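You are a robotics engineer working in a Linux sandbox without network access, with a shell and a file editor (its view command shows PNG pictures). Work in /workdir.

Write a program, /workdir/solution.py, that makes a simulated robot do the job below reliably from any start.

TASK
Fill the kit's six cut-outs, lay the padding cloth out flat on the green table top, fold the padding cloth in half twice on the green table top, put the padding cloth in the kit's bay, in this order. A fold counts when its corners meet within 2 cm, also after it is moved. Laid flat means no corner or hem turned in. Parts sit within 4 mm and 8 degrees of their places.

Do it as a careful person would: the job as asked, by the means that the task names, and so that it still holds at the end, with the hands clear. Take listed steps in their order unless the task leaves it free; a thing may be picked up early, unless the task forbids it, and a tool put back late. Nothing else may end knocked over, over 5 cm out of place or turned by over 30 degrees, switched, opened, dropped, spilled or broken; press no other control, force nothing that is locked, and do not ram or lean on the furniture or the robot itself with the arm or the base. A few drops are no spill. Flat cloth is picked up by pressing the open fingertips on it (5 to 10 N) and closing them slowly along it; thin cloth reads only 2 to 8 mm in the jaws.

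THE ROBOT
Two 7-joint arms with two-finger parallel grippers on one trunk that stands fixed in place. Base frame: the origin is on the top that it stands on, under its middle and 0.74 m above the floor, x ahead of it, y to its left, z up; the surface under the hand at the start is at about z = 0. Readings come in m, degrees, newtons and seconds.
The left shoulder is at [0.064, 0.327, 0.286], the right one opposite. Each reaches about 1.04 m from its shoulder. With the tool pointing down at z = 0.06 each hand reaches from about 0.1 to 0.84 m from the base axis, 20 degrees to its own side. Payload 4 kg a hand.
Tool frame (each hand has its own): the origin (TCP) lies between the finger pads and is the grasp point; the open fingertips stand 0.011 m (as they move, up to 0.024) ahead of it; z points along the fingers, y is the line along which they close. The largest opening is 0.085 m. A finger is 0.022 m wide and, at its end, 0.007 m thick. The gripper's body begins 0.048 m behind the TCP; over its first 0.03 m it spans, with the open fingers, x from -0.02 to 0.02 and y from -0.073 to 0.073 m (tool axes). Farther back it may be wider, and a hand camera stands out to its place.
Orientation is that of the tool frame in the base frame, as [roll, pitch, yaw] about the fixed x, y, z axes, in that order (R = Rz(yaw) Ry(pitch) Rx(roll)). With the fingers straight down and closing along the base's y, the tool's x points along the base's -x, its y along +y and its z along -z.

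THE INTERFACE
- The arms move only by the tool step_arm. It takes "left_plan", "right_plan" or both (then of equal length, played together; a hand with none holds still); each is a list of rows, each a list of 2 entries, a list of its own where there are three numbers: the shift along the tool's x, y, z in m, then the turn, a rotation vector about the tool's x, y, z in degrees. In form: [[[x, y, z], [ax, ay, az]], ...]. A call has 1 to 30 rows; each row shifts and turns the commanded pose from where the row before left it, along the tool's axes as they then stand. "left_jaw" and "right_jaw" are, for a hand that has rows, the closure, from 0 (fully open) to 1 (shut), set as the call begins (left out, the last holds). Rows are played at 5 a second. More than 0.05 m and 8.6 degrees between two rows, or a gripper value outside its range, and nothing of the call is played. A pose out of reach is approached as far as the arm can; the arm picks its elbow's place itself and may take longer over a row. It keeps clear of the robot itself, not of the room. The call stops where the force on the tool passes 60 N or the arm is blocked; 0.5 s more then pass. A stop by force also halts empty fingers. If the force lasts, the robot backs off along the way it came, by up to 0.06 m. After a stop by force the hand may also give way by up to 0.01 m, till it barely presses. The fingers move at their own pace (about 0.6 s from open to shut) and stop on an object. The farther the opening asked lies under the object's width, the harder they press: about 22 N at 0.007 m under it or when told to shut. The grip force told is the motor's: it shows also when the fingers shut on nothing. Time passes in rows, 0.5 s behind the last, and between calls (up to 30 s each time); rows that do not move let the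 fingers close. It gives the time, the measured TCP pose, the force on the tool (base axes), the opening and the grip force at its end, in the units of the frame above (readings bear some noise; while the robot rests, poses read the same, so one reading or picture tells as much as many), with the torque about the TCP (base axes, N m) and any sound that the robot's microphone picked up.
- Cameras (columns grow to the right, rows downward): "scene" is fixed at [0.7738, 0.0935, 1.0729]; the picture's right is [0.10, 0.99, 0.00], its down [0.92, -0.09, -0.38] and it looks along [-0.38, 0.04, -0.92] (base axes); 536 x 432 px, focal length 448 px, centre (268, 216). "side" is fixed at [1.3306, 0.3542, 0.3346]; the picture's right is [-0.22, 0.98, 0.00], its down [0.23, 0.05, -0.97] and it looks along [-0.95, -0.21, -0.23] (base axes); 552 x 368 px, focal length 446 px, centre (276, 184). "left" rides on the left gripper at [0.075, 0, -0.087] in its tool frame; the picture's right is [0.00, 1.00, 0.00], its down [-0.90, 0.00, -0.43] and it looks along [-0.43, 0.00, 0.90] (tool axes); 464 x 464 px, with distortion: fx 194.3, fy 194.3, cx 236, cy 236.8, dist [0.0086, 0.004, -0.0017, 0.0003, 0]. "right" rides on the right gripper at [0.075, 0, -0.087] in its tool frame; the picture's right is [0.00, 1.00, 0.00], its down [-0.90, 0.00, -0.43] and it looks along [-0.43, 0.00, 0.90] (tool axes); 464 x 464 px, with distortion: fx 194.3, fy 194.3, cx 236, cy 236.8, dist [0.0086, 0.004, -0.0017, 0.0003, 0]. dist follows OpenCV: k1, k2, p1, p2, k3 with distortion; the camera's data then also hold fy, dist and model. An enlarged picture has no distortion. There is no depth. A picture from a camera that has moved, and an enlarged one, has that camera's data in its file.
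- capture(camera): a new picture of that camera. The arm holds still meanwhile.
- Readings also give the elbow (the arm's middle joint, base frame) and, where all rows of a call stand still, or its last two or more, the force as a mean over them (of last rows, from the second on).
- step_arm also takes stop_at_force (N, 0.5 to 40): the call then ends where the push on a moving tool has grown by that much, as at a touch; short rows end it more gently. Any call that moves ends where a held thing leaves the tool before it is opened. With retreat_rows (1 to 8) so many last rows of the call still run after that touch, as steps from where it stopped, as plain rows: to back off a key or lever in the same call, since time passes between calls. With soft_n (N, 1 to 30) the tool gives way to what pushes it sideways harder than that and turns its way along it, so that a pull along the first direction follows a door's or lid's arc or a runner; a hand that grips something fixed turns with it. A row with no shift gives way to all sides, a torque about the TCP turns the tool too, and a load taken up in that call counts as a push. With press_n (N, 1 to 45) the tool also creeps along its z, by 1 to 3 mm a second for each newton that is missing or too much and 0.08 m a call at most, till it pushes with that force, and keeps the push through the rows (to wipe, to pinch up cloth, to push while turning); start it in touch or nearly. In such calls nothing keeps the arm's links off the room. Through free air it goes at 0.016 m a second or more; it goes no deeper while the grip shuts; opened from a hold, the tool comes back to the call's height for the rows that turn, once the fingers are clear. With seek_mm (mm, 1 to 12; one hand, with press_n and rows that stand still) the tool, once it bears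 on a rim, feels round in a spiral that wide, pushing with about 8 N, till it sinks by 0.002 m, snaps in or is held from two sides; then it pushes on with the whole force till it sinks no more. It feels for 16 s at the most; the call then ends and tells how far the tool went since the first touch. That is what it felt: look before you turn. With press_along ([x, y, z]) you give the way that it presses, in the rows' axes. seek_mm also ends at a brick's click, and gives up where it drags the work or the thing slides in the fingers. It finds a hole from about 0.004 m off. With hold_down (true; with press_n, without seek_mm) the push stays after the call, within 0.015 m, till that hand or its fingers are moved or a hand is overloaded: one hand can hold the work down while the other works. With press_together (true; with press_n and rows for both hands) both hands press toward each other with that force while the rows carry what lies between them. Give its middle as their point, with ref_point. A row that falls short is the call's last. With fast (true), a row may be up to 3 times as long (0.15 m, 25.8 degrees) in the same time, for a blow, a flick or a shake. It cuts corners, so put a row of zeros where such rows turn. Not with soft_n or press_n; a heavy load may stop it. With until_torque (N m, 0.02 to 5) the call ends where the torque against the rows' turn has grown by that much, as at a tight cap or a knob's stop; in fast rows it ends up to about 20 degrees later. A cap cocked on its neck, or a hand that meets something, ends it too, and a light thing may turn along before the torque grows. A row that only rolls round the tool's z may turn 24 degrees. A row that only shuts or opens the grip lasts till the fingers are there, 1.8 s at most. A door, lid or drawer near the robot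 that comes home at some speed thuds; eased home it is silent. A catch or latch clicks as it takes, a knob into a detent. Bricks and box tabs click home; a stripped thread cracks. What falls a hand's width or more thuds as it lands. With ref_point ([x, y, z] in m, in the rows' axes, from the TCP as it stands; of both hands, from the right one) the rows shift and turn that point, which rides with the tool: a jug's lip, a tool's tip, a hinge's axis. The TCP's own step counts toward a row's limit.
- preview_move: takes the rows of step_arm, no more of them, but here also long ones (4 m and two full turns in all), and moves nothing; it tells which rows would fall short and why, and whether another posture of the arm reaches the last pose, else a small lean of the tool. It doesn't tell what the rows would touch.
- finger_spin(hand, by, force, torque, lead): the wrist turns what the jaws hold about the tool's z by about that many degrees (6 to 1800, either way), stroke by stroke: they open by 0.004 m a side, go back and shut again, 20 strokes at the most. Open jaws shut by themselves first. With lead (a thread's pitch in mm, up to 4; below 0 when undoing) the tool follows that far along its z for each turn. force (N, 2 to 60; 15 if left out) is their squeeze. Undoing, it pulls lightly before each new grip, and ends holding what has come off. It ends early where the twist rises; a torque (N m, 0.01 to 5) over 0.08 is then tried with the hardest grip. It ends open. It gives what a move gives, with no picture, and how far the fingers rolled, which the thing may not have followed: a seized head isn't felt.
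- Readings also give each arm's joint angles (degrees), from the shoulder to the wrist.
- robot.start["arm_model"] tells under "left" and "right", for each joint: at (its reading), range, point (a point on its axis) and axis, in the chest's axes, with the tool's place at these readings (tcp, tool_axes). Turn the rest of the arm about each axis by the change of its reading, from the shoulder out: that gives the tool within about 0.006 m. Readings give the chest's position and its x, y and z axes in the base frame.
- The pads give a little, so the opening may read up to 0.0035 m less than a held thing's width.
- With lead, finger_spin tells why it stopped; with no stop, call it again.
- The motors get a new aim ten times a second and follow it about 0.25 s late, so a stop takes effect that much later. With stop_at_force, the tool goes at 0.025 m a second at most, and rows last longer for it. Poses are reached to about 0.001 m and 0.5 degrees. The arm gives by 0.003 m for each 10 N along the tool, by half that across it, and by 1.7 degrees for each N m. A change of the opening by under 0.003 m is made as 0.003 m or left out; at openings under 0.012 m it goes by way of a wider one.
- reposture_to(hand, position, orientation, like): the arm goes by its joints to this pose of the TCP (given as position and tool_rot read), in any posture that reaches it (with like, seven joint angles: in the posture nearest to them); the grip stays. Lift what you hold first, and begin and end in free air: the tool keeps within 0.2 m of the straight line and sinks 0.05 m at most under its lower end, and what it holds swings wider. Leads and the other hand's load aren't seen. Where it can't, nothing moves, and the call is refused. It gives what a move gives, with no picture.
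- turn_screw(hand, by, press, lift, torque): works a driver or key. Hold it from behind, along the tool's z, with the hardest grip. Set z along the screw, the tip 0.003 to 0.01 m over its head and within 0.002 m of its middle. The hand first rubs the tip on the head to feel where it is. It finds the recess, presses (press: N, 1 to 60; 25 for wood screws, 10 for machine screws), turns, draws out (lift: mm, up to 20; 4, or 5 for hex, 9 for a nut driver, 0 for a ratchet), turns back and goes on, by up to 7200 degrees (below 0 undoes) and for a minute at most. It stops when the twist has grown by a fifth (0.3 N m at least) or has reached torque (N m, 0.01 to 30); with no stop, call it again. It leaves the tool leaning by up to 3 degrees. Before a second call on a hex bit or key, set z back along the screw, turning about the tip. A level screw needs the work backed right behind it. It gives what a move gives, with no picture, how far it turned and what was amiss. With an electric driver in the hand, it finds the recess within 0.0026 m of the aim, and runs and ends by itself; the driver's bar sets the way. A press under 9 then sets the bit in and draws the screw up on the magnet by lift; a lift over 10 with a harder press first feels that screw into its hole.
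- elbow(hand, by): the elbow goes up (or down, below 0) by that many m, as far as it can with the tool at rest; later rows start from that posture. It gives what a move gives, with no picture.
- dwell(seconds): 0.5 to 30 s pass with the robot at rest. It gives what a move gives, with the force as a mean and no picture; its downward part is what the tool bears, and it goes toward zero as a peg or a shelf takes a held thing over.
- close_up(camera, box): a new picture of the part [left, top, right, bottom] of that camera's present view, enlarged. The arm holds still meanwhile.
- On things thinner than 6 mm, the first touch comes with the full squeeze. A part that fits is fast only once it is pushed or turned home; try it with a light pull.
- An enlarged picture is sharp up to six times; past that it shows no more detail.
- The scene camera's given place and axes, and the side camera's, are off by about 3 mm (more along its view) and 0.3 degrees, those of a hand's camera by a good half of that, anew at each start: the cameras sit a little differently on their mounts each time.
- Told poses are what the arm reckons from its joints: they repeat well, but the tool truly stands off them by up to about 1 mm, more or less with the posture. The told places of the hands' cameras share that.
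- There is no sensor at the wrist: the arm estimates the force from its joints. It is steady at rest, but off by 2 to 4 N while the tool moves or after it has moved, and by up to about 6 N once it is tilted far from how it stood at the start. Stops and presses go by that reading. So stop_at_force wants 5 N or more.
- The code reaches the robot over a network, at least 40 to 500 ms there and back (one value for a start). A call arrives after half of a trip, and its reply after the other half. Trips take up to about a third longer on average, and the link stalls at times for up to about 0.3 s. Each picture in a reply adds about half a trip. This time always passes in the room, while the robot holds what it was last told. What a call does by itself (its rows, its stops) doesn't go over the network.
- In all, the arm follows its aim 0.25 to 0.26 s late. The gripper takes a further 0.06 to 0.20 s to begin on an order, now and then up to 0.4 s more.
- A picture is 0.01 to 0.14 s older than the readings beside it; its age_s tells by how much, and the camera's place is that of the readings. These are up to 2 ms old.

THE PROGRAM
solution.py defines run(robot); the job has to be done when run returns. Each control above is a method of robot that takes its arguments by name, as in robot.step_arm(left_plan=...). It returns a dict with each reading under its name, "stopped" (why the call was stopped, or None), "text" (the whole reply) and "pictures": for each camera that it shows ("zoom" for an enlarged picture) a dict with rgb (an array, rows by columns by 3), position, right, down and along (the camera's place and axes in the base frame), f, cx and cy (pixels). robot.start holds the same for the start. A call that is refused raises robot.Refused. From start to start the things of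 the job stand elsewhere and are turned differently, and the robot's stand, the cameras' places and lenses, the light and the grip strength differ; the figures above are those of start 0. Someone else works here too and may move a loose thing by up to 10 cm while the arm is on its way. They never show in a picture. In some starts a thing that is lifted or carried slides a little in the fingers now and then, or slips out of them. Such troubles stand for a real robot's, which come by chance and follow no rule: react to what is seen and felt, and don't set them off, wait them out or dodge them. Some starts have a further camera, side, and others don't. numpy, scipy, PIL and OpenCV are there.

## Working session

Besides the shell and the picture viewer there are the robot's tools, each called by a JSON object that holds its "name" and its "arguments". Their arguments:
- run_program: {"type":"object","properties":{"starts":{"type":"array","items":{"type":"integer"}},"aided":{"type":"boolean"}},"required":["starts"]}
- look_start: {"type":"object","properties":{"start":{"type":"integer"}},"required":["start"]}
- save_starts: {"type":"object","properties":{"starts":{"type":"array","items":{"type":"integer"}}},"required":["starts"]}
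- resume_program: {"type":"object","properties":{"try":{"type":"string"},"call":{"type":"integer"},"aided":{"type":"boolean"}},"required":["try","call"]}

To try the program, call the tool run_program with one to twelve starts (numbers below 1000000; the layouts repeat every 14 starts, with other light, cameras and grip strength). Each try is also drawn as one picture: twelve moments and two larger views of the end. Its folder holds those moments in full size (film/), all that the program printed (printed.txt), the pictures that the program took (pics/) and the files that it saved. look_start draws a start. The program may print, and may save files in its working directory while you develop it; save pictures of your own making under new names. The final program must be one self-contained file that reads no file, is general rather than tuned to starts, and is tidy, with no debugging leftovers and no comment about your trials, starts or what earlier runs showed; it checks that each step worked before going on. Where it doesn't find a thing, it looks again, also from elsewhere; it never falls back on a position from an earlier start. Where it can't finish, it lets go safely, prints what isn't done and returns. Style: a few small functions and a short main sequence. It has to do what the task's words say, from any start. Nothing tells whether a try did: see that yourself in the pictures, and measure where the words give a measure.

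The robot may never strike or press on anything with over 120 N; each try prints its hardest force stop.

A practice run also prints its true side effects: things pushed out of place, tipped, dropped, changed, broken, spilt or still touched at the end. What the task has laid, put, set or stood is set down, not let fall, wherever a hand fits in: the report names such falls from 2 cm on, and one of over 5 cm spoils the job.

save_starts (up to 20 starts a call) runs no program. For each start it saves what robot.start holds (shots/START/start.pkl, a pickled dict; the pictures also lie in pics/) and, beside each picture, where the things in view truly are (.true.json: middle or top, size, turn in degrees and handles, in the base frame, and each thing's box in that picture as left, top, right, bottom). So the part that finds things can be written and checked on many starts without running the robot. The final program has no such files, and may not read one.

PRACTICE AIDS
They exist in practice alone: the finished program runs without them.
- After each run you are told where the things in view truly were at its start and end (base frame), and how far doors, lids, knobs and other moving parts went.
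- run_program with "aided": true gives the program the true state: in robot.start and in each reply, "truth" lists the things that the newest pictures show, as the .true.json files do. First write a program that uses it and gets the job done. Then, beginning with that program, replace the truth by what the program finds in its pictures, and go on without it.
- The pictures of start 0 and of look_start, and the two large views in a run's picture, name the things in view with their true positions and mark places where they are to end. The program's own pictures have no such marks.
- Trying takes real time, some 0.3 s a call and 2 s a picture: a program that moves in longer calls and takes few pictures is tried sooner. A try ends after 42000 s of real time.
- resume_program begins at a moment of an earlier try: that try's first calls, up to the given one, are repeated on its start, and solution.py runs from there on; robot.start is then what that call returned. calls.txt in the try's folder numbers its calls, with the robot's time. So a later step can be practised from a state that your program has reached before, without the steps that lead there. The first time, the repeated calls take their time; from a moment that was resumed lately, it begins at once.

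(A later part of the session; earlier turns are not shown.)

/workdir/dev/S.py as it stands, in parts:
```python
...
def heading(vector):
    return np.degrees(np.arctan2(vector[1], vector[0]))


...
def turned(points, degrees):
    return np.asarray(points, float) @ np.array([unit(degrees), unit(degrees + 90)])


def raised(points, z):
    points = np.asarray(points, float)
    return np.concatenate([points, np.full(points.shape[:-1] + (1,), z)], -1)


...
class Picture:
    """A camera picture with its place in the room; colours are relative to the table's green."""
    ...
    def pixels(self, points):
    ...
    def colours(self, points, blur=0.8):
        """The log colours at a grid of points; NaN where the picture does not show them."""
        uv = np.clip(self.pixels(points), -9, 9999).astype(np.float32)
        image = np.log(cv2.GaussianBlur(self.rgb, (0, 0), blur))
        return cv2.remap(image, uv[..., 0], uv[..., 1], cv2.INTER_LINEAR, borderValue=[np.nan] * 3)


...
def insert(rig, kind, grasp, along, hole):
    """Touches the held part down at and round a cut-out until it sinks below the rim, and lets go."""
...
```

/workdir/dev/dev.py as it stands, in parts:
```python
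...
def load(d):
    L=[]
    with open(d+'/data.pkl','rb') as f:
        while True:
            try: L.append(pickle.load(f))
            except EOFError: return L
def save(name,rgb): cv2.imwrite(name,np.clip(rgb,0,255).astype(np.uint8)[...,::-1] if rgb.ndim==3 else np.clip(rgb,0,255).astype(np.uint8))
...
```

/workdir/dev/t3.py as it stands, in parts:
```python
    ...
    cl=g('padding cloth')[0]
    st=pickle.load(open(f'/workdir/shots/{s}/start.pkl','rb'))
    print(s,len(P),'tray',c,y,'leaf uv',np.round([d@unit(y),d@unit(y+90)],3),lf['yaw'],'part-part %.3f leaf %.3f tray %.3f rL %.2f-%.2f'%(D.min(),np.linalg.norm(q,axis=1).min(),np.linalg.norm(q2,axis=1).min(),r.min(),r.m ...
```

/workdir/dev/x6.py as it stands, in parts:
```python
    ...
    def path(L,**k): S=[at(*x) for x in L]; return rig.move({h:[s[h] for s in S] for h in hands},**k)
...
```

```bash
cd /workdir && cat src/c_kit.py src/d_fill.py; cat dev/last.sh dev/zm.sh dev/cl.py dev/x4.py; ls runs | tail -30
```

```text
# ---------------------------------------------------------------- the kit and its parts

def circle(radius):
    return radius * unit(np.arange(0, 360, 10)).T


def box(x0, x1, y0, y1):
    return np.array([[x0, y0], [x1, y0], [x1, y1], [x0, y1]])


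def angle_shape(size, thickness):
    low, high, inner = -size / 2, size / 2, thickness - size / 2
    return np.array([[low, low], [high, low], [high, inner], [inner, inner], [inner, high], [low, high]])


def plate_edges():
    """The outer sides and the ends of a buckle's two side plates."""
    sides = [((0.017 * s, y), (s, 0)) for s in (1, -1) for y in np.linspace(-0.02, 0.02, 13)]
    ends = [((x * s, 0.024 * e), (0, e))
            for s in (1, -1) for e in (1, -1) for x in (0.0149, 0.0153, 0.0157)]
    return tuple(np.array(column, float) for column in zip(*sides + ends))


Place = namedtuple("Place", "xy yaw")
Kind = namedtuple("Kind", "name colour drawing edges top foot width grip_z grasps hole slot")
COIL = Kind(
    name="coil", colour="orange", drawing=[(circle(0.027), 1), (circle(0.004), 0)],
    edges=edge_samples(circle(0.004)), top=0.025, foot=0.025, width=0.055, grip_z=0.029,
    grasps=[Place((0, 0), 90), Place((0, 0), 270)], hole=circle(0.0287), slot=-0.0664)
BUCKLE = Kind(
    name="buckle", colour="grey",
    drawing=[(box(-0.017, 0.017, -0.023, 0.023), 0.7), (box(-0.013, 0.013, -0.011, 0.017), -0.5),
             (box(-0.013, 0.013, -0.017, -0.011), -1.5)],
    edges=plate_edges(), top=0.016, foot=0.004, width=0.034, grip_z=0.031,
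    grasps=[Place((0, 0), 90), Place((0, 0), 270)], hole=box(-0.018, 0.018, -0.025, 0.025), slot=0.0065)
GUARD = Kind(
    name="guard", colour="red", drawing=[(angle_shape(0.04, 0.005), 1)],
    edges=edge_samples(angle_shape(0.04, 0.005)), top=0.035, foot=0.0, width=0.005, grip_z=0.0375,
    grasps=[Place((-0.0175, 0.005), 90), Place((-0.0175, 0.005), 270),
            Place((0.005, -0.0175), 0), Place((0.005, -0.0175), 180)],
    hole=angle_shape(0.042, 0.007), slot=0.0752)
KINDS = (COIL, BUCKLE, GUARD)
ROWS = (-0.1405, -0.0718)
TRAY, BAY = box(-0.115, 0.115, -0.185, 0.185), box(-0.108, 0.108, -0.027, 0.179)
FOAM_TOP, HOLE_FLOOR, BAY_FLOOR, CARRY_Z = 0.024, 0.016, 0.004, 0.096
VIEWS = (Pose((0.52, 0.14), 0.33, 180), Pose((0.42, 0.02), 0.3, 90), Pose((0.53, 0.42), 0.35, 215),
         Pose((0.5, 0.2), 0.3, 270), Pose((0.38, -0.12), 0.3, 150), Pose((0.68, 0.3), 0.3, 150))


def views(rig):
    """Yields pictures of the table from one viewpoint after another."""
    for view in VIEWS:
        pose = rig.pose("left")
        outside = shoulder("left") - max(reach("left", pose.xy), 0.4) * unit(easy_yaw("left", pose.xy))
        rig.go("left", Pose(pose.xy, max(pose.z, 0.13)), Pose(outside, max(pose.z, 0.16)), view, gap=0.0)
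        if rig.balance("left"):
            yield rig.picture("left")


def find_tray(rig):
    """The tray's place, from its grey foam with the cut-outs and the blue bay beside that."""
    drawing = [(TRAY, 1), (BAY, -1)] + [(kind.hole + (kind.slot, row), 0) for kind in KINDS for row in ROWS]
    for picture in views(rig):
        plan = Plan(picture, (0.45, 0.3), 0.6, 0.003, FOAM_TOP)
        score, xy, yaw = next(plan.matches(1.0 * plan.mask("grey") - plan.mask("blue"), drawing, range(0, 360, 3)))
        dev.log("tray", score, xy, yaw)  #dev
        if score > 0.62:
            return Place(xy, yaw)
    raise Failed("the kit's tray was not found")


def in_tray(tray, xy):
    return bool(np.all(abs(turned(xy - tray.xy, -tray.yaw)) < TRAY.max(0)))


def ground(tray, xy):
    """The height of what a loose part would stand on at a place."""
    if not in_tray(tray, xy):
        return 0.0
    return FOAM_TOP if turned(xy - tray.xy, -tray.yaw)[1] < -0.028 else BAY_FLOOR


def slot_place(tray, kind, row):
    return Place(tray.xy + turned((kind.slot, row), tray.yaw), tray.yaw)


def part_matches(plan, kind, step):
    feature = np.clip(plan.light, -1.5, 0.7) if kind is BUCKLE else plan.mask(kind.colour)
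    return plan.matches(feature, kind.drawing, [0] if kind is COIL else range(0, 360, step))


def spot_parts(picture, kind, tray):
    """Yields the score and rough place of whatever looks like a loose part of a kind."""
    plan = Plan(picture, (0.4, 0.15), 0.5, 0.002, kind.top * 0.8)
    table = plan.mask("green") | plan.mask("yellow")
    foreign = np.any([plan.mask(each) for each in ("orange", "red", "yellow") if each != kind.colour], 0)
    for score, xy, _ in itertools.islice(part_matches(plan, kind, 15), 25):
        distance = length(plan.xy - xy)
        core, ring = distance < 0.02, abs(distance - 0.048) < 0.012
        if score < 0.35 or table[core].mean() > 0.8 or kind is BUCKLE and foreign[core].mean() > 0.12:
            continue
        if xy[0] < 0.04 or length(xy) < 0.1:
            continue
        if in_tray(tray, xy):
            yield score - (0.5 if ground(tray, xy) == FOAM_TOP or kind is BUCKLE else 0), xy
        elif table[ring].mean() > 0.5:
            yield score, xy


def loose_parts(rig, kind, tray, stray):
    """Yields places to try for a loose part, each with its picture; doubtful ones come last."""
    doubtful = []
    for picture in views(rig):
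        if stray is not None:
            yield stray, picture
            stray = None
        for score, xy in spot_parts(picture, kind, tray):
            if score > 0.55:
                yield xy, picture
            else:
                doubtful.append((score, xy, picture))
    for _, xy, picture in sorted(doubtful, key=lambda spot: -spot[0])[:10]:
        yield xy, picture


def free_spot(picture, near):
    """A bare place on the table that both hands get to."""
    plan = Plan(picture, (0.4, 0.1), 0.4, 0.004)
    bare = cv2.morphologyEx(plan.mask("green").astype(np.uint8), cv2.MORPH_CLOSE, plan.disc(0.004))
    room = cv2.distanceTransform(bare, cv2.DIST_L2, 5) * plan.cell
    room *= (abs(reach("left", plan.xy) - 0.48) < 0.13) & (abs(reach("right", plan.xy) - 0.5) < 0.17)
    if room.max() < 0.045:
        raise Failed("there is no bare place on the table to set a part down")
    merit = np.minimum(room, 0.07) - 0.03 * length(plan.xy - near)
    return plan.xy.reshape(-1, 2)[merit.argmax()]


def measure_part(picture, kind, guess, radius, base):
    """The exact place of an upright part near a guess, or None."""
    score, xy, yaw = next(part_matches(Plan(picture, guess, radius, 0.001, base + kind.top), kind, 4))
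    xy, yaw, share = fit_edges(picture, kind.edges, xy, yaw, base + kind.top, base + kind.foot, 0.35)
    measure_part.dbg = score, share  #dev
    if kind is BUCKLE:  # the black gap beside the cam tells its two ends apart
        across = np.linspace((-0.009, -0.0145), (0.009, -0.0145), 9)
        ends = picture.colours(raised(xy + turned([across, -across], yaw), base + kind.top))
        yaw += 180 * (ends[0].mean() > ends[1].mean())
    return Place(xy, yaw) if score > 0.4 and share > 0.55 and score + share > 1.15 else None


def measure_hole(picture, kind, guess, radius):
    """An empty cut-out's exact place, or None."""
    plan = Plan(picture, guess.xy, radius, 0.001, FOAM_TOP)
    score, xy, yaw = next(plan.matches(plan.light, [(kind.hole, -1)], guess.yaw + np.arange(-6, 7, 2)))
    xy, yaw, share = fit_edges(picture, edge_samples(kind.hole), xy, yaw, FOAM_TOP, FOAM_TOP, 0.1)
    measure_hole.dbg = score, share  #dev
    return Place(xy, guess.yaw if kind is COIL else yaw) if score > 0.6 and share > 0.5 else None


# ---------------------------------------------------------------- filling the cut-outs

CARRY_STEP = 0.018


def opening(kind):
    return kind.width + 0.02


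def strain(hand, xy, yaw):
    """A cost that grows as a yaw nears the end of the wrist's range."""
    turn = abs(wrap(yaw - easy_yaw(hand, xy)))
    return turn / 100 + max(turn - 125, 0) / 5 + max(turn - 155, 0) * 3


def choose_grasp(rig, hand, picture, kind, part, base, slot):
    """The grasp with most room for fingers and wrist: TCP pose, grasp, whether cloth is in its way."""
    plan = Plan(picture, part.xy, 0.06, 0.001, base + 0.012)
    own = plan.grown(plan.within(part.xy + turned(kind.drawing[0][0], part.yaw)), 0.008)
    clutter, cloth = plan.seen & ~own & ~plan.mask("green"), plan.mask("yellow")
    cloth = cv2.morphologyEx(cloth.astype(np.uint8), cv2.MORPH_OPEN, plan.disc(0.002)) > 0
    span = opening(kind) / 2 + 0.009
    options = []
    for yaw, grasp in itertools.product(range(0, 180, 15) if kind is COIL else [part.yaw], kind.grasps):
        xy = part.xy + turned(grasp.xy, yaw)
        pose = Pose(xy, base + kind.grip_z, fitting_yaw(hand, xy, yaw + grasp.yaw))
        swept = plan.within(xy + turned(box(-0.014, 0.014, -span, span), pose.yaw))
        cost = clutter[swept].sum() / 20 + cloth[swept].sum() / 2 + strain(hand, xy, pose.yaw)
        cost += abs(pose.yaw - rig.pose(hand).yaw) / 150
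        cost += strain(hand, slot.xy, slot.yaw + grasp.yaw) if hand == "left" else 0
        options.append((cost, pose, grasp, cloth[swept].sum() > 20))
    options.sort(key=lambda option: option[0])
    near_body = min(reach(each, part.xy) for each in SIDE) < 0.24 or length(part.xy) < 0.22
    for _, pose, grasp, covered in options[:8]:
        if not near_body or rig.can({hand: [pose._replace(z=CARRY_Z), pose]}):
            return pose, grasp, covered
    raise Failed(f"a {kind.name} lies where the hand cannot get at it")


def study(rig, hand, kind, xy, base, slot):
    """Looks at a part until the hand has measured it from the yaw at which it will take it."""
    yaw, radius = fitting_yaw(hand, xy, rig.pose(hand).yaw), 0.08
    yaw = np.clip(yaw, easy_yaw(hand, xy) - 60, easy_yaw(hand, xy) + 60)
    for _ in range(5):
        picture = rig.look(hand, raised(xy, base + kind.top), yaw, radius)
        part = measure_part(picture, kind, xy, radius, base)
        dev.log("  study", hand, kind.name, xy, yaw, part, measure_part.dbg); dev.keep("part", name=kind.name, c=xy)  #dev
        if part is None:
            return None
        pose, grasp, covered = choose_grasp(rig, hand, picture, kind, part, base, slot)
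        if radius < 0.08 and length(part.xy - xy) < 0.005 and (abs(pose.yaw - yaw) < 16 or hand == "right"):
            break
        xy, yaw, radius = part.xy, pose.yaw if hand == "left" else yaw, 0.058
    return part, pose, grasp, covered


def take(rig, hand, kind, part, pose, base):
    """Takes a part up; gives how far along the fingers' width it sits off the TCP, or None."""
    rig.go(hand, pose._replace(z=rig.pose(hand).z), pose._replace(z=base + kind.top + 0.038), gap=opening(kind))
    again = measure_part(rig.picture(hand, raised(part.xy, base + kind.top), 0.06), kind, part.xy, 0.06, base)
    dev.log("  again", None if again is None else (again.xy - part.xy) * 1000, measure_part.dbg); dev.keep("again", name=kind.name, c=part.xy)  #dev
    if again and length(again.xy - part.xy) > 0.008:
        return None
    if rig.go(hand, pose, step=0.005, stop_at_force=8):
        along = (pose.xy - rig.pose(hand).xy) @ unit(pose.yaw)
        rig.grip([hand], 0)
        dev.log("  grip", rig.gap(hand), along * 1000, dev.inhand(rig, hand))  #dev
        if abs(rig.gap(hand) - kind.width) < 0.0035 and rig.rise([hand], CARRY_Z + base):
            return along
    rig.grip([hand], opening(kind))
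    rig.rise([hand], CARRY_Z + base)
    return None


def holds(rig, hand, kind):
    return abs(rig.gap(hand) - kind.width) < 0.0035


def set_down(rig, hand, kind, xy):
    """Stands the held part on a bare place of the table."""
    yaw = np.clip(rig.pose(hand).yaw, easy_yaw(hand, xy) - 120, easy_yaw(hand, xy) + 120)
    rig.travel(hand, Pose(xy, rig.pose(hand).z, yaw), Pose(xy, kind.grip_z + 0.02), step=CARRY_STEP)
    if holds(rig, hand, kind):
        rig.go(hand, Pose(xy, kind.grip_z - 0.002), step=0.004, stop_at_force=6)
    rig.grip([hand], opening(kind))
    rig.rise([hand], CARRY_Z)


def calibrate(rig, tray):
    """Sees one cut-out from two opposite yaws: half the difference is the left camera's own error."""
    slot = slot_place(tray, COIL, ROWS[0])
    yaws = easy_yaw("left", slot.xy) + np.array([-90, 90])
    holes = [measure_hole(rig.look("left", raised(slot.xy, FOAM_TOP), yaw, 0.058), COIL, slot, 0.058)
             for yaw in yaws]
    if all(holes):
        rig.bias["left"] += turned(holes[0].xy - holes[1].xy, -yaws[0]) / 2
    dev.log("bias", rig.bias["left"] * 1000)  #dev


def fetch(rig, tray, kind, slot, stray):
    """Tries to get a loose part into the left hand; gives the grasp, its offset and a bare place."""
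    for xy, picture in loose_parts(rig, kind, tray, stray):
        spare, base = free_spot(picture, xy), ground(tray, xy)
        hand = "left" if reach("left", xy) > 0.275 else "right"
        if hand == "right":
            rig.park("left", np.clip(easy_yaw("left", xy) - 125, 20, 55))
            rig.go("right", Pose(spare, 0.3, 200), gap=0.0)
            rig.balance("right")
        found = study(rig, hand, kind, xy, base, slot)
        if found and xy is not stray and min(length(found[0].xy - slot_place(tray, kind, row).xy) for row in ROWS) < 0.01:
            found = None
        if found:
            part, pose, grasp, covered = found
            if covered: dev.log("COVERED")  #dev
            along = take(rig, hand, kind, part, pose, base)
            if along is not None and hand == "left" and base < FOAM_TOP:
                return grasp, along, spare
            if along is not None:
                set_down(rig, hand, kind, spare)
        if hand == "right":
            rig.park(hand)
        if found:
            return None
    raise Failed(f"no loose {kind.name} was found")


def find_hole(rig, kind, grasp, slots):
    """The first empty one of some cut-outs, seen from the yaw at which the part will go in."""
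    for slot in slots:
        yaw = fitting_yaw("left", slot.xy, slot.yaw + grasp.yaw)
        picture = rig.look("left", raised(slot.xy, FOAM_TOP), yaw, 0.058, step=CARRY_STEP)
        hole = measure_hole(picture, kind, slot, 0.058)
        dev.log("  hole", None if hole is None else ((hole.xy - slot.xy) * 1000, hole.yaw), measure_hole.dbg); dev.keep("hole", name=kind.name, c=slot.xy)  #dev
        if hole:
            return hole
    return None


def insert(rig, kind, grasp, along, hole):
    """Touches the held part down at and round a cut-out until it sinks below the rim, and lets go."""
    yaw = fitting_yaw("left", hole.xy, hole.yaw + grasp.yaw)
    seat = Pose(hole.xy + turned(grasp.xy, hole.yaw) - along * unit(yaw), HOLE_FLOOR + kind.grip_z, yaw)
    clear = seat.z + 0.018
    rig.go("left", seat._replace(z=CARRY_Z), seat._replace(z=clear), step=CARRY_STEP)
    rings = [*0.0013 * unit(np.arange(0, 360, 60)).T, *0.0025 * unit(np.arange(20, 380, 45)).T]
    rim, sunk = seat.z + FOAM_TOP - HOLE_FLOOR, False
    for offset in [(0, 0), (0, 0.004), (0, 0), *rings, (0, 0)]:
        if sunk or not holds(rig, "left", kind):
            break
        spot = seat._replace(xy=seat.xy + turned(offset, yaw))
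        rig.go("left", rig.pose("left")._replace(z=clear), spot._replace(z=clear))
        dev.log("  above", turned(rig.pose("left").xy - seat.xy, -yaw) * 1000, rig.pose("left").yaw - yaw, dev.inhand(rig, "left"))  #dev
        rig.go("left", spot._replace(z=seat.z - 0.003), step=0.0013, stop_at_force=6)
        sunk, rim = rig.pose("left").z < rim - 0.0055, max(rim, rig.pose("left").z)
        dev.log("  TAP", np.array(offset) * 1000, (rig.pose("left").z - seat.z) * 1000)  #dev
    if sunk:
        rig.grip(["left"], kind.width + 0.012)
    rig.rise(["left"], CARRY_Z + 0.01)
    return sunk


def fill(rig, tray, kind, rows):
    """Puts a loose part into the first empty cut-out for its kind; gives the tray's place."""
    stray = None
    for _ in range(8):
        slots = [slot_place(tray, kind, row) for row in rows]
        held, stray = fetch(rig, tray, kind, slots[0], stray), None
        if not held:
            continue
        grasp, along, spare = held
        hole = find_hole(rig, kind, grasp, slots)
        sunk = hole and holds(rig, "left", kind) and insert(rig, kind, grasp, along, hole)
        if not sunk and holds(rig, "left", kind):
            set_down(rig, "left", kind, spare)
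        elif hole:
            picture = rig.look("left", raised(hole.xy, HOLE_FLOOR + kind.top), rig.pose("left").yaw, 0.055)
            part = measure_part(picture, kind, hole.xy, 0.055, HOLE_FLOOR)
            dev.log("  seated", None if part is None else (turned(part.xy - hole.xy, -hole.yaw) * 1000, wrap(part.yaw - hole.yaw)), measure_part.dbg, dev.nearest(hole.xy)); dev.keep("seated", name=kind.name, c=hole.xy)  #dev
            if part and sunk and length(part.xy - hole.xy) < 0.0038:
                return tray
            stray = part and part.xy
        tray = find_tray(rig)
    raise Failed(f"a {kind.name} could not be seated")
#!/bin/bash
d=$(ls -d /workdir/runs/* | tail -1); echo $d; cat $d/log.txt | cut -c1-220; tail -1 $d/calls.txt; date
#!/bin/bash
# montage of the last run's own pictures
d=${RUN:-$(ls -d /workdir/runs/* | tail -1)}; cd $d/pics
f=$(ls *.png | grep -v '^000_' | grep "${PAT:-.}" | tail -${3:-99}); echo $f
python3 /workdir/dev/mont.py /workdir/dev/m1.png ${1:-4} ${2:-0.7} $f
from lib import *
RES=0.001
def ang(v): return np.degrees(np.arctan2(v[1],v[0]))
def nrm(v): return v/np.linalg.norm(v)
def clothmask(rgb):
    c=cv2.GaussianBlur(rgb.astype(np.float32),(0,0),0.8); R,G,B=c[...,0],c[...,1],c[...,2]; S=R+G+B+10
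    return ((R>G*1.0)&((R-B)/S>0.17)&((G-B)/S>0.085)&(G>0.55*R)).astype(np.uint8)
def outline(pic,c,half=0.3,z=0.002,name=None):
    o=ortho(pic,c,half,RES,z); m=clothmask(o)
    m=cv2.morphologyEx(m,cv2.MORPH_OPEN,np.ones((2,2),np.uint8))
    cs,_=cv2.findContours(m,cv2.RETR_EXTERNAL,cv2.CHAIN_APPROX_NONE)
    k=max(cs,key=cv2.contourArea)[:,0].astype(float)
    if name: save(name,o)
    return A(c[:2])+np.c_[(k[:,0]+0.5)*RES-half,half-(k[:,1]+0.5)*RES]
def corner(K,i):
    n=len(K); L=[]
    for s in(1,-1):
        P=K[(i+s*np.arange(60))%n]; d=np.linalg.norm(P-K[i],axis=1); P=P[(d>0.005)&(d<0.035)]
        m=P.mean(0); v=np.linalg.svd(P-m)[2][0]; v*=np.sign(v@(m-K[i])); L.append((m,v))
    t=np.linalg.lstsq(np.c_[L[0][1],-L[1][1]],L[1][0]-L[0][0],rcond=None)[0]; tip=L[0][0]+t[0]*L[0][1]
    if np.linalg.norm(tip-K[i])>0.008: tip=K[i]
    return tip,L[0][1],L[1][1]
def look(b,h,c,z,yaw,rad,name=None):
    yaw=fit(h,c,yaw); p=A(c[:2])+0.06*unit(yaw)
    b.go(**{h:([*p,z],yaw)})
    return outline(b.zoom(h,[*c[:2],0],rad),c,rad,name=name)
def pinch(b,T,w=0.042,F=9,snap=None,z=0.026):
    """T: hand -> (xy,yaw)"""
    j=1-w/0.085; J={h+'_jaw':j for h in T}
    b.go(**{h:([*v[0],0.06],*v[1:]) for h,v in T.items()},kw=J)
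    b.go(**{h:([*v[0],z],*v[1:]) for h,v in T.items()},step=0.02)
    b.jaw(**{h:j for h in T},n=5,kw=dict(press_n=F))
    b.jaw(**{h:1-0.005/0.085 for h in T},n=2,kw=dict(press_n=F))
    b.go(**{h:(b.pos(h)+[0,0,0.0022],*v[1:]) for h,v in T.items()})
    b.jaw(**{h:1 for h in T},n=1)
    for h in T: b.show(h,'shut')
def hem(h,tip,hd,k,inset=0.016,off=0.0,prefer=None):
    p=tip+hd*inset+k*off
    return p,fit(h,p,ang(hd),180) if prefer is None else wrap(ang(hd),prefer,180)
def near(K,p): return int(np.argmin(np.linalg.norm(K-A(p[:2]),axis=1)))
def sharp(K,p,r=0.012):
    n=len(K); I=[i for i in range(n) if np.linalg.norm(K[i]-A(p[:2]))<r]
    return max(I,key=lambda i:np.linalg.norm(K[i]-(K[(i+12)%n]+K[i-12])/2))
def uv(u,v): return u*unit(45)+v*unit(135)
def touv(C): return np.round(np.c_[C[:,:2]@unit(45),C[:,:2]@unit(135),C[:,2]],3).tolist()
def cl(b,tag=''):
    t=b.things('padding cloth')
    if not t: log('   cloth not in view'); return None
    t=t[0]; C=A(t['own_corners']); log('  ',tag,'uv',touv(C),t['lies_open'],t['top_z']); return C
def away(b): b.go(left=([0.55,0.4,0.36],180),right=([0.5,-0.45,0.33],180))
def tipat(p,z,tilt):
    """TCP position that puts the shut fingertips at (p,z) with the given tilt vector"""
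    R=Rot.from_rotvec([-tilt[1],tilt[0],0],degrees=True); return A([*p,z])+R.apply([0,0,0.0235])

def nrm(v): return v/length(v)
def relay(rig,mode,slack,i=0,j=1,sgn=1):
    C=dev.cloth()[:,:2]
    a,b=C[i],C[j]; e=nrm(a-b); n=turned(e,-90)*sgn
    if mode=='X': P={'left':hem_pose('left',a-0.02*e,n),'right':hem_pose('right',b+0.02*e,n)}; half=0.15-0.02-slack/2; back=0.02
    else: P={'left':hem_pose('left',a-0.016*n,e),'right':hem_pose('right',b-0.016*n,-e)}; half=0.15-0.038-slack/2; back=0.016
    pinch(rig,P); dev.cl('pinched')
    mid=dev.uv(0.26+0.15*sgn,-0.19); e=unit(135); n=unit(45)*sgn
    Y={h:wrap(135 if mode=='X' else 45,P[h].yaw,180) for h in P}
    def at(d,z,w=0): return {h:Pose(mid+n*d+e*(half+w)*SIDE[h],z,Y[h]) for h in P}
    def path(L,**k): S=[at(*x) for x in L]; return rig.move({h:[s[h] for s in S] for h in P},**k)
    path([(-0.03,0.08),(-0.15,0.22),(-0.3,0.33)],step=0.03,settle=6); dev.cl('hang'); dev.snap(rig,'side',0.25)
    path([(-0.26,0.28),(-0.17,0.22),(-0.09,0.15),(-0.05,0.08),(-0.02,0.03)],step=0.025); dev.cl('laid'); dev.snap(rig)
    rig.grip(P,0,rows=4,press_n=4)
    S=at(0.008,rig.pose('left').z) if mode=='X' else at(-0.02,rig.pose('left').z,0.028+slack/2)
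    rig.move({h:[S[h]] for h in P},step=0.01,gap=0.056,press_n=4); dev.cl('opened')
    rig.rise(P,0.15); dev.cl('risen'); rig.park('left'); rig.park('right'); dev.snap(rig); dev.cl('end')
def run(robot):
    rig=Rig(robot); rig.park('left'); rig.park('right'); dev.snap(rig); dev.cl('start')
    relay(rig,'H',0.004)
041_start11
041_start13
041_start3
041_start6
042_start3
043_start0
043_start10
043_start12
043_start13
043_start2
043_start3
043_start4
043_start5
043_start6
043_start7
043_start8
043_start9
044_start0
044_start1
044_start10
044_start13
044_start2
044_start3
044_start6
044_start8
045_start0
046_start0
047_start0
048_start0
049_start0
```

```bash
cd /workdir && ls shots/0 shots/0/* && python3 -c "
import json
d=json.load(open('shots/0/pics/000_scene.true.json'))
for t in (d if isinstance(d,list) else d.get('things',d)):
    if 'cloth' in t['name']: print(json.dumps(t,indent=0)[:2500])
"; ls runs/049_start0; tail -30 runs/049_start0/log.txt; nproc; free -g
```

```text
shots/0/start.pkl

shots/0:
pics
start.pkl

shots/0/pics:
000_left.json
000_left.png
000_left.true.json
000_right.json
000_right.png
000_right.true.json
000_scene.json
000_scene.png
000_scene.true.json
000_side.json
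000_side.png
000_side.true.json
{
"name": "padding cloth",
"centre": [
0.198,
-0.143,
0.019
],
"corners": [
[
0.233,
-0.048,
0.013
],
[
0.114,
-0.092,
0.001
],
[
0.172,
-0.244,
0.007
],
[
0.282,
-0.114,
0.001
]
],
"top_z": 0.056,
"own_corners": [
[
0.172,
-0.244,
0.007
],
[
0.242,
-0.173,
0.002
],
[
0.282,
-0.114,
0.001
],
[
0.143,
-0.093,
0.002
]
],
"lies_open": 0.21,
"box": [
150,
152,
196,
200
]
}
calls.txt
film
film.png
log.txt
pics
printed.txt
solution.py
  428 reposture left [128.1 -49.1 92.6 58.3 52.8 108.1 -11.4]
  441   # start (403 -34 4) (397 -337 1) (113 -362 1) (115 -69 23) open 0.92 top 0.023 sides [303 285 294 290] diag [438 390]
  452   # pressed (403 -34 4) (397 -337 1) (113 -362 1) (115 -70 24) open 0.92 top 0.024 sides [303 285 293 291] diag [438 389]
  454 [[0.7 0.  2.4] [-1.1 -0.4  3.7]]
  454   # slid (404 -46 4) (405 -343 1) (113 -358 1) (104 -63 26) open 0.97 top 0.026 sides [297 292 296 301] diag [426 412]
  456   # risen (400 -43 5) (403 -338 1) (111 -356 1) (112 -74 86) open 0.93 top 0.086 sides [295 293 294 300] diag [425 402]
  460    short left 0.6234 [0.5526 0.5049 0.36  ] 180 at [  0.3079  -0.0663   0.3093 121.1002   0.1889  -0.1196] [42.5 24.2 -23.8 77.5 9.6 80.4 -7.2]
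  460 reposture left [42.5 24.2 -23.8 77.5 9.6 80.4 -7.2]
  471   # squared (385 -30 6) (395 -328 1) (100 -344 1) (92 -49 22) open 0.94 top 0.022 sides [298 295 296 295] diag [425 412]
  481    short left 0.08322 [0.2411 0.0951 0.07  ] -41.56 at [  0.2332   0.1069   0.152  -41.2432   2.6601  -3.7922] [22.1 17.3 -36.7 123.8 13.6 47.6 153.6]
  481    short right 0.08484 [ 0.3684 -0.0176  0.07  ] 138.4 at [  0.3703  -0.027    0.1543 139.4003   0.282    0.0217] [24.4 30.1 -28.5 101.2 17.2 53.2 -100.7]
  491   pinched [[left 0.002 22 0.0256] [right 0.0023 21.6 0.0267]]
  491   # pinched (367 -26 5) (376 -324 1) (129 -353 1) (104 -56 22) open 0.83 top 0.025 sides [298 248 299 265] diag [404 383]
  497   # hang (347 -35 24) (336 -317 33) (331 -334 37) (313 -52 27) open 0.09 top 0.183 sides [283 17 283 38] diag [300 267]
  504   # laid (275 -36 6) (275 -332 1) (272 -351 1) (244 -69 1) open 0.47 top 0.026 sides [296 19 283 45] diag [315 265]
  506   # opened (276 -35 5) (275 -332 1) (273 -351 1) (244 -69 1) open 0.49 top 0.026 sides [296 19 284 46] diag [315 265]
  507   # risen (276 -35 5) (275 -332 1) (273 -351 1) (244 -69 1) open 0.49 top 0.026 sides [296 19 284 46] diag [315 265]
  509    short left 0.06951 [ 0.2206 -0.1055  0.3   ] None at [  0.206   -0.0652   0.2453 -41.5001   0.0086  -0.1412] [40.6 24.2 -41.5 94.4 17.1 68.1 135.4]
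  510    short left 0.677 [0.5526 0.5049 0.36  ] 180 at [  0.2058  -0.065    0.2449 -41.5001   0.0086  -0.1412] [40.6 24.2 -41.5 94.5 17.1 68 135.4]
  510 reposture left [40.6 24.2 -41.5 94.5 17.1 68 135.4]
  524   # fold1 (276 -35 5) (275 -332 1) (273 -351 1) (244 -69 1) open 0.49 top 0.026 sides [296 19 284 46] diag [315 265]
  538   pinched [[left 0.004 21.4 0.0263]]
  538   # pinched (272 -53 9) (272 -322 1) (271 -340 1) (240 -79 1) open 0.44 top 0.033 sides [269 18 263 42] diag [287 245]
  543   # hang (276 -79 24) (258 -111 29) (250 -120 17) (247 -113 42) open 0.08 top 0.182 sides [37 17 26 48] diag [49 17]
  549   # laid (282 -152 9) (261 -185 5) (257 -160 1) (245 -170 4) open 0.26 top 0.033 sides [39 25 16 41] diag [27 21]
  552   # opened (282 -152 7) (261 -185 5) (257 -160 1) (245 -171 4) open 0.26 top 0.03 sides [39 25 17 42] diag [27 21]
  553   # risen (282 -152 7) (261 -185 5) (257 -160 1) (245 -171 4) open 0.26 top 0.03 sides [39 25 17 42] diag [27 21]
2
               total        used        free      shared  buff/cache   available
Mem:               3           0           3           0           0           3
Swap:              0           0           0
```

View /workdir/runs/049_start0/film.png

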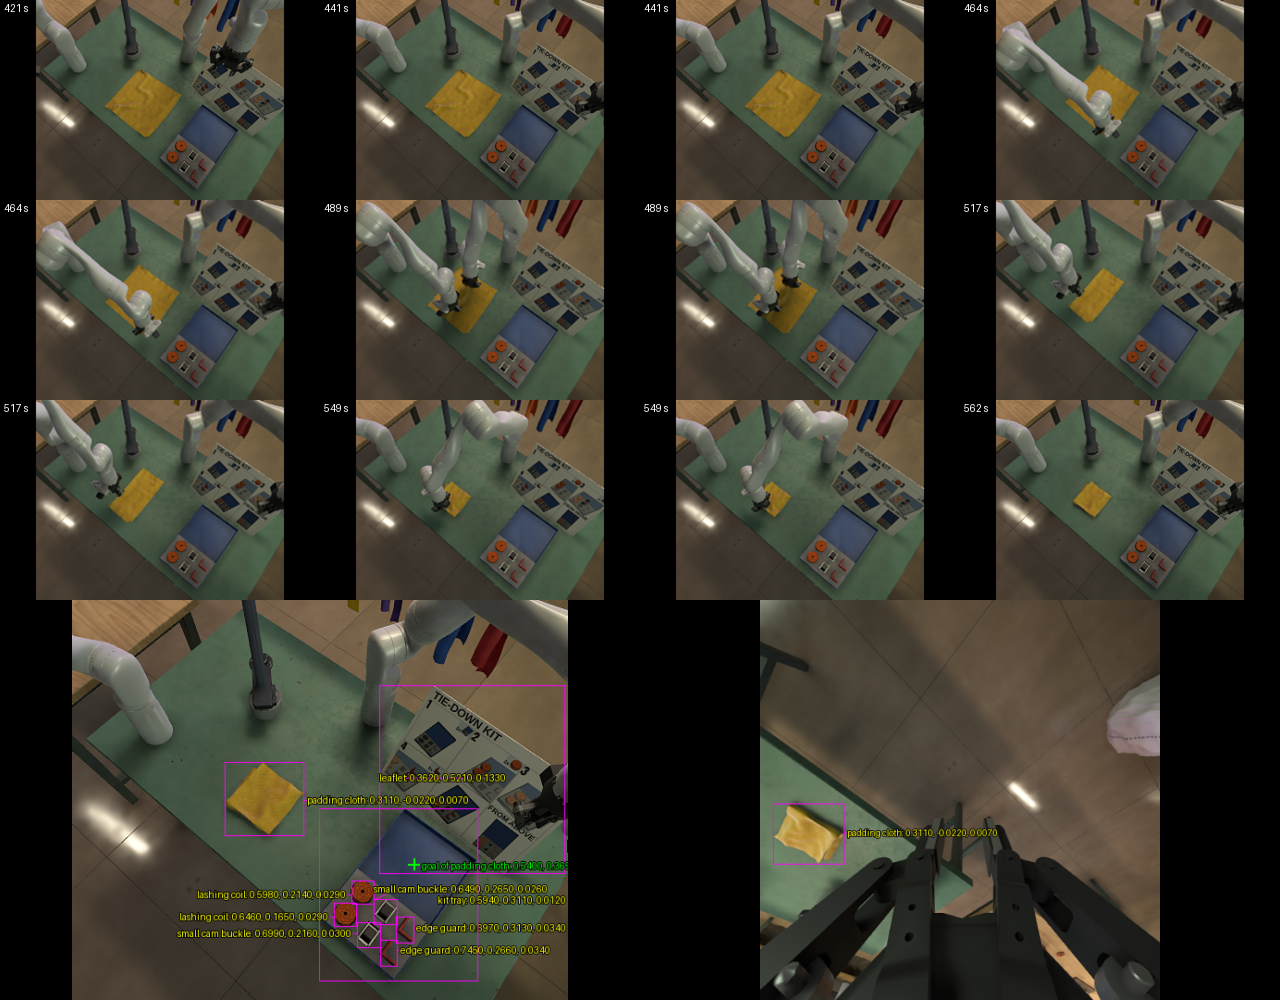

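```bash
cd /workdir && cat runs/044_start0/printed.txt | tail -40; ls runs/044_start0 runs/044_start0/pics | head -80; for s in 0 1 2 3 6 8 10 13; do tail -1 runs/044_start$s/calls.txt; done
```

```text
runs/044_start0:
calls.txt
data.pkl
film
film.png
log.txt
pics
printed.txt
solution.py

runs/044_start0/pics:
000_left.json
000_left.png
000_right.json
000_right.png
000_scene.json
000_scene.png
000_side.json
000_side.png
010_left.json
010_left.png
011_left.json
011_left.png
014_zoom.json
014_zoom.png
017_zoom.json
017_zoom.png
019_left.json
019_left.png
022_zoom.json
022_zoom.png
024_zoom.json
024_zoom.png
026_zoom.json
026_zoom.png
036_left.json
036_left.png
038_zoom.json
038_zoom.png
041_zoom.json
041_zoom.png
043_zoom.json
043_zoom.png
050_zoom.json
050_zoom.png
058_zoom.json
058_zoom.png
061_left.json
061_left.png
063_zoom.json
063_zoom.png
066_zoom.json
066_zoom.png
068_zoom.json
068_zoom.png
075_zoom.json
075_zoom.png
083_zoom.json
083_zoom.png
086_left.json
086_left.png
088_zoom.json
088_zoom.png
090_zoom.json
090_zoom.png
093_zoom.json
093_zoom.png
099_zoom.json
099_zoom.png
101_zoom.json
101_zoom.png
103_zoom.json
103_zoom.png
106_left.json
106_left.png
108_left.json
108_left.png
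110_zoom.json
110_zoom.png
113_zoom.json
217 408.6 s step_arm
134 219.5 s step_arm
222 416.4 s step_arm
235 437.7 s step_arm
298 530.5 s step_arm
135 245.1 s close_up
187 307.6 s step_arm
209 399.6 s step_arm
```

```bash
cd /workdir && for d in runs/*; do echo -n "$(basename $d):$(tail -1 $d/calls.txt | cut -d' ' -f1) "; done; echo; python3 - <<'E'
import json,glob,numpy as np
for s in range(28):
    for f in sorted(glob.glob(f'shots/{s}/pics/*.true.json')):
        d=json.load(open(f)); d=d if isinstance(d,list) else d.get('things',d)
        t=[t for t in d if 'cloth' in t['name']]
        if t:
            t=t[0]; C=np.array(t['own_corners']); c=np.array(t['centre'])
            D=lambda i,j:int(1000*np.linalg.norm(C[i]-C[j]))
            print(s,c,[int(1000*np.linalg.norm(p[:2]-c[:2])) for p in C],(C[:,2]*1000).astype(int),[D(i,(i+1)%4) for i in range(4)],D(0,2),D(1,3),t['lies_open'],t['top_z'], [f.split('_')[-1][:-10] for f in sorted(glob.glob(f'shots/{s}/pics/*.true.json'))]); break
E
```

```text
002_start0:16 003_start0:13 004_start0:47 005_start0: 006_start0:56 008_start0:12 008_start2:12 008_start4:12 009_start0:47 010_start0:67 011_start0:79 012_start0:88 013_start0:95 014_start0:102 015_start0:120 016_start0:122 017_start0:144 018_start0:152 019_start0:135 020_start0:144 021_start0:155 022_start0:179 023_start0:203 024_start0:238 025_start0:177 026_start0:186 027_start0:204 028_start0:214 029_start0:268 030_start0:261 031_start0:207 032_start0:221 033_start0:229 034_start0:232 035_start0:249 036_start0:246 037_start0:225 038_start0:247 039_start0:248 040_start1:51 040_start10:59 040_start11:83 040_start13:71 040_start3:44 040_start5:59 040_start6:31 040_start7:83 040_start8:83 040_start9:83 041_start1:129 041_start10:103 041_start11:132 041_start13:210 041_start3:119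 041_start6:194 042_start3:54 043_start0:136 043_start10:163 043_start12:198 043_start13:214 043_start2:140 043_start3:199 043_start4:132 043_start5:137 043_start6:288 043_start7:132 043_start8:141 043_start9:135 044_start0:217 044_start1:134 044_start10:187 044_start13:209 044_start2:222 044_start3:235 044_start6:298 044_start8:135 045_start0:212 046_start0:212 047_start0:212 048_start0:237 049_start0:241 
0 [ 0.198 -0.143  0.019] [104, 53, 88, 74] [7 2 1 2] [99, 71, 140, 153] 170 127 0.21 0.056 ['left', 'right', 'scene', 'side']
1 [ 0.121 -0.167  0.022] [101, 46, 86, 71] [7 2 1 1] [89, 85, 139, 138] 173 117 0.19 0.057 ['left', 'right', 'scene', 'side']
2 [ 0.146 -0.069  0.023] [113, 46, 117, 73] [8 9 1 1] [109, 107, 169, 142] 216 119 0.24 0.071 ['left', 'right', 'scene', 'side']
3 [ 0.261 -0.113  0.018] [111, 52, 95, 92] [4 1 1 2] [103, 84, 153, 176] 187 144 0.22 0.062 ['left', 'right', 'scene', 'side']
4 [ 0.167 -0.138  0.021] [107, 58, 96, 90] [6 1 1 1] [103, 75, 167, 162] 178 148 0.22 0.061 ['left', 'right', 'scene', 'side']
5 [ 0.12  -0.141  0.019] [110, 61, 84, 74] [5 2 1 1] [92, 81, 138, 159] 171 135 0.23 0.062 ['left', 'right', 'scene', 'side']
6 [ 0.34  -0.082  0.018] [100, 57, 89, 92] [10  1  1  1] [88, 85, 159, 158] 170 149 0.23 0.058 ['left', 'right', 'scene', 'side']
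7 [ 0.186 -0.1    0.019] [110, 61, 94, 86] [9 1 1 2] [90, 89, 153, 173] 178 148 0.23 0.061 ['left', 'right', 'scene', 'side']
8 [ 0.136 -0.145  0.019] [101, 52, 88, 70] [ 6  1 12  1] [111, 61, 119, 158] 171 114 0.2 0.064 ['left', 'right', 'scene', 'side']
9 [ 0.162 -0.167  0.019] [105, 52, 101, 107] [6 1 1 1] [94, 104, 179, 162] 195 158 0.25 0.058 ['left', 'right', 'scene', 'side']
10 [ 0.153 -0.123  0.023] [92, 57, 106, 80] [ 9  1 30  3] [93, 105, 164, 131] 189 138 0.22 0.072 ['left', 'right', 'scene', 'side']
11 [ 0.171 -0.168  0.019] [100, 55, 87, 89] [6 1 4 2] [90, 85, 151, 156] 172 145 0.23 0.061 ['left', 'right', 'scene', 'side']
12 [ 0.203 -0.084  0.022] [106, 56, 96, 82] [7 1 1 1] [103, 77, 161, 153] 179 139 0.21 0.061 ['left', 'right', 'scene', 'side']
13 [ 0.441 -0.08   0.024] [113, 56, 102, 63] [5 1 1 1] [102, 102, 142, 144] 202 119 0.2 0.074 ['left', 'right', 'scene', 'side']
14 [ 0.198 -0.143  0.019] [104, 53, 88, 75] [7 2 1 2] [99, 71, 140, 154] 170 127 0.21 0.056 ['left', 'right', 'scene', 'side']
15 [ 0.121 -0.167  0.022] [101, 46, 86, 71] [7 2 1 1] [89, 85, 139, 138] 173 117 0.19 0.057 ['left', 'right', 'scene', 'side']
16 [ 0.146 -0.069  0.023] [113, 46, 117, 73] [8 9 1 1] [109, 107, 169, 142] 216 119 0.24 0.071 ['left', 'right', 'scene', 'side']
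17 [ 0.261 -0.113  0.018] [111, 52, 95, 92] [4 1 1 2] [103, 84, 153, 176] 187 144 0.22 0.062 ['left', 'right', 'scene', 'side']
18 [ 0.167 -0.138  0.021] [107, 58, 96, 90] [6 1 1 1] [103, 75, 167, 162] 178 148 0.22 0.061 ['left', 'right', 'scene', 'side']
19 [ 0.12  -0.141  0.019] [110, 61, 84, 74] [5 2 1 1] [92, 81, 138, 159] 171 135 0.23 0.062 ['left', 'right', 'scene', 'side']
20 [ 0.34  -0.082  0.018] [100, 57, 89, 92] [10  1  1  1] [88, 85, 159, 158] 170 149 0.23 0.058 ['left', 'right', 'scene', 'side']
21 [ 0.186 -0.1    0.019] [110, 61, 94, 86] [9 1 1 2] [90, 89, 153, 173] 178 148 0.23 0.061 ['left', 'right', 'scene', 'side']
22 [ 0.136 -0.145  0.019] [101, 52, 88, 70] [ 6  1 12  1] [111, 61, 119, 158] 171 114 0.2 0.064 ['left', 'right', 'scene', 'side']
23 [ 0.162 -0.167  0.019] [105, 52, 101, 107] [6 1 1 1] [94, 104, 179, 162] 195 158 0.25 0.058 ['left', 'right', 'scene', 'side']
24 [ 0.152 -0.123  0.023] [92, 58, 107, 80] [ 9  1 30  3] [93, 105, 164, 131] 189 138 0.22 0.072 ['left', 'right', 'scene', 'side']
25 [ 0.171 -0.168  0.019] [100, 55, 87, 89] [6 1 4 2] [90, 85, 151, 156] 172 145 0.23 0.061 ['left', 'right', 'scene', 'side']
26 [ 0.204 -0.084  0.022] [107, 56, 95, 83] [7 1 1 1] [103, 77, 161, 153] 179 139 0.21 0.061 ['left', 'right', 'scene', 'side']
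27 [ 0.441 -0.08   0.024] [113, 56, 102, 63] [5 1 1 1] [102, 102, 142, 144] 202 119 0.2 0.074 ['left', 'right', 'scene', 'side']tail: cannot open 'runs/005_start0/calls.txt' for reading: No such file or directory
```

```bash
cd /workdir && cat > dev/t10.py <<'E'
import sys; sys.path.insert(0,'/workdir/dev')
from S import *
import json,pickle,glob
tiles=[]
for s in range(14):
    st=pickle.load(open(f'shots/{s}/start.pkl','rb'))
    T=None
    for f in sorted(glob.glob(f'shots/{s}/pics/*.true.json')):
        d=json.load(open(f)); d=d if isinstance(d,list) else d.get('things',d)
        t=[t for t in d if 'cloth' in t['name']]
        if t: T=t[0]; break
    C=np.array(T['own_corners']); c=np.array(T['centre'])
    best=None
    for cam in ('right','left','scene'):
        if cam not in st['pictures']: continue
        p=Picture(st['pictures'][cam]); uv=p.pixels(C)
        if cam=='scene' or (uv.min()>5 and uv[:,1].max()<250 and uv.max()<459): best=p; break
    if best is None: best=Picture(st['pictures']['right']); cam='right'
    yaw=heading(C[2]-C[0])
    g=np.dstack(np.meshgrid(np.arange(-150,150),-np.arange(-150,150)))*0.001
    xy=c[:2]+turned(g,yaw); im=np.exp(np.nan_to_num(best.colours(raised(xy,0.004),0.3)))*1.3
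    im=np.clip(im,0,255).astype(np.uint8).copy()
    for i,q in enumerate(C):
        u=turned(q[:2]-c[:2],-yaw)*1000; cv2.putText(im,str(i),(int(150+u[0])-4,int(150-u[1])+4),0,0.4,(255,0,0),1)
    cv2.putText(im,f'{s} {cam} {yaw:.0f}',(3,14),0,0.45,(255,255,255),1); tiles.append(im)
tiles.append(tiles[0]*0)
dev.save('dev/m1.png',np.vstack([np.hstack(tiles[i:i+5]) for i in (0,5,10)]))
E
python3 dev/t10.py
```

```text
(no output)
```

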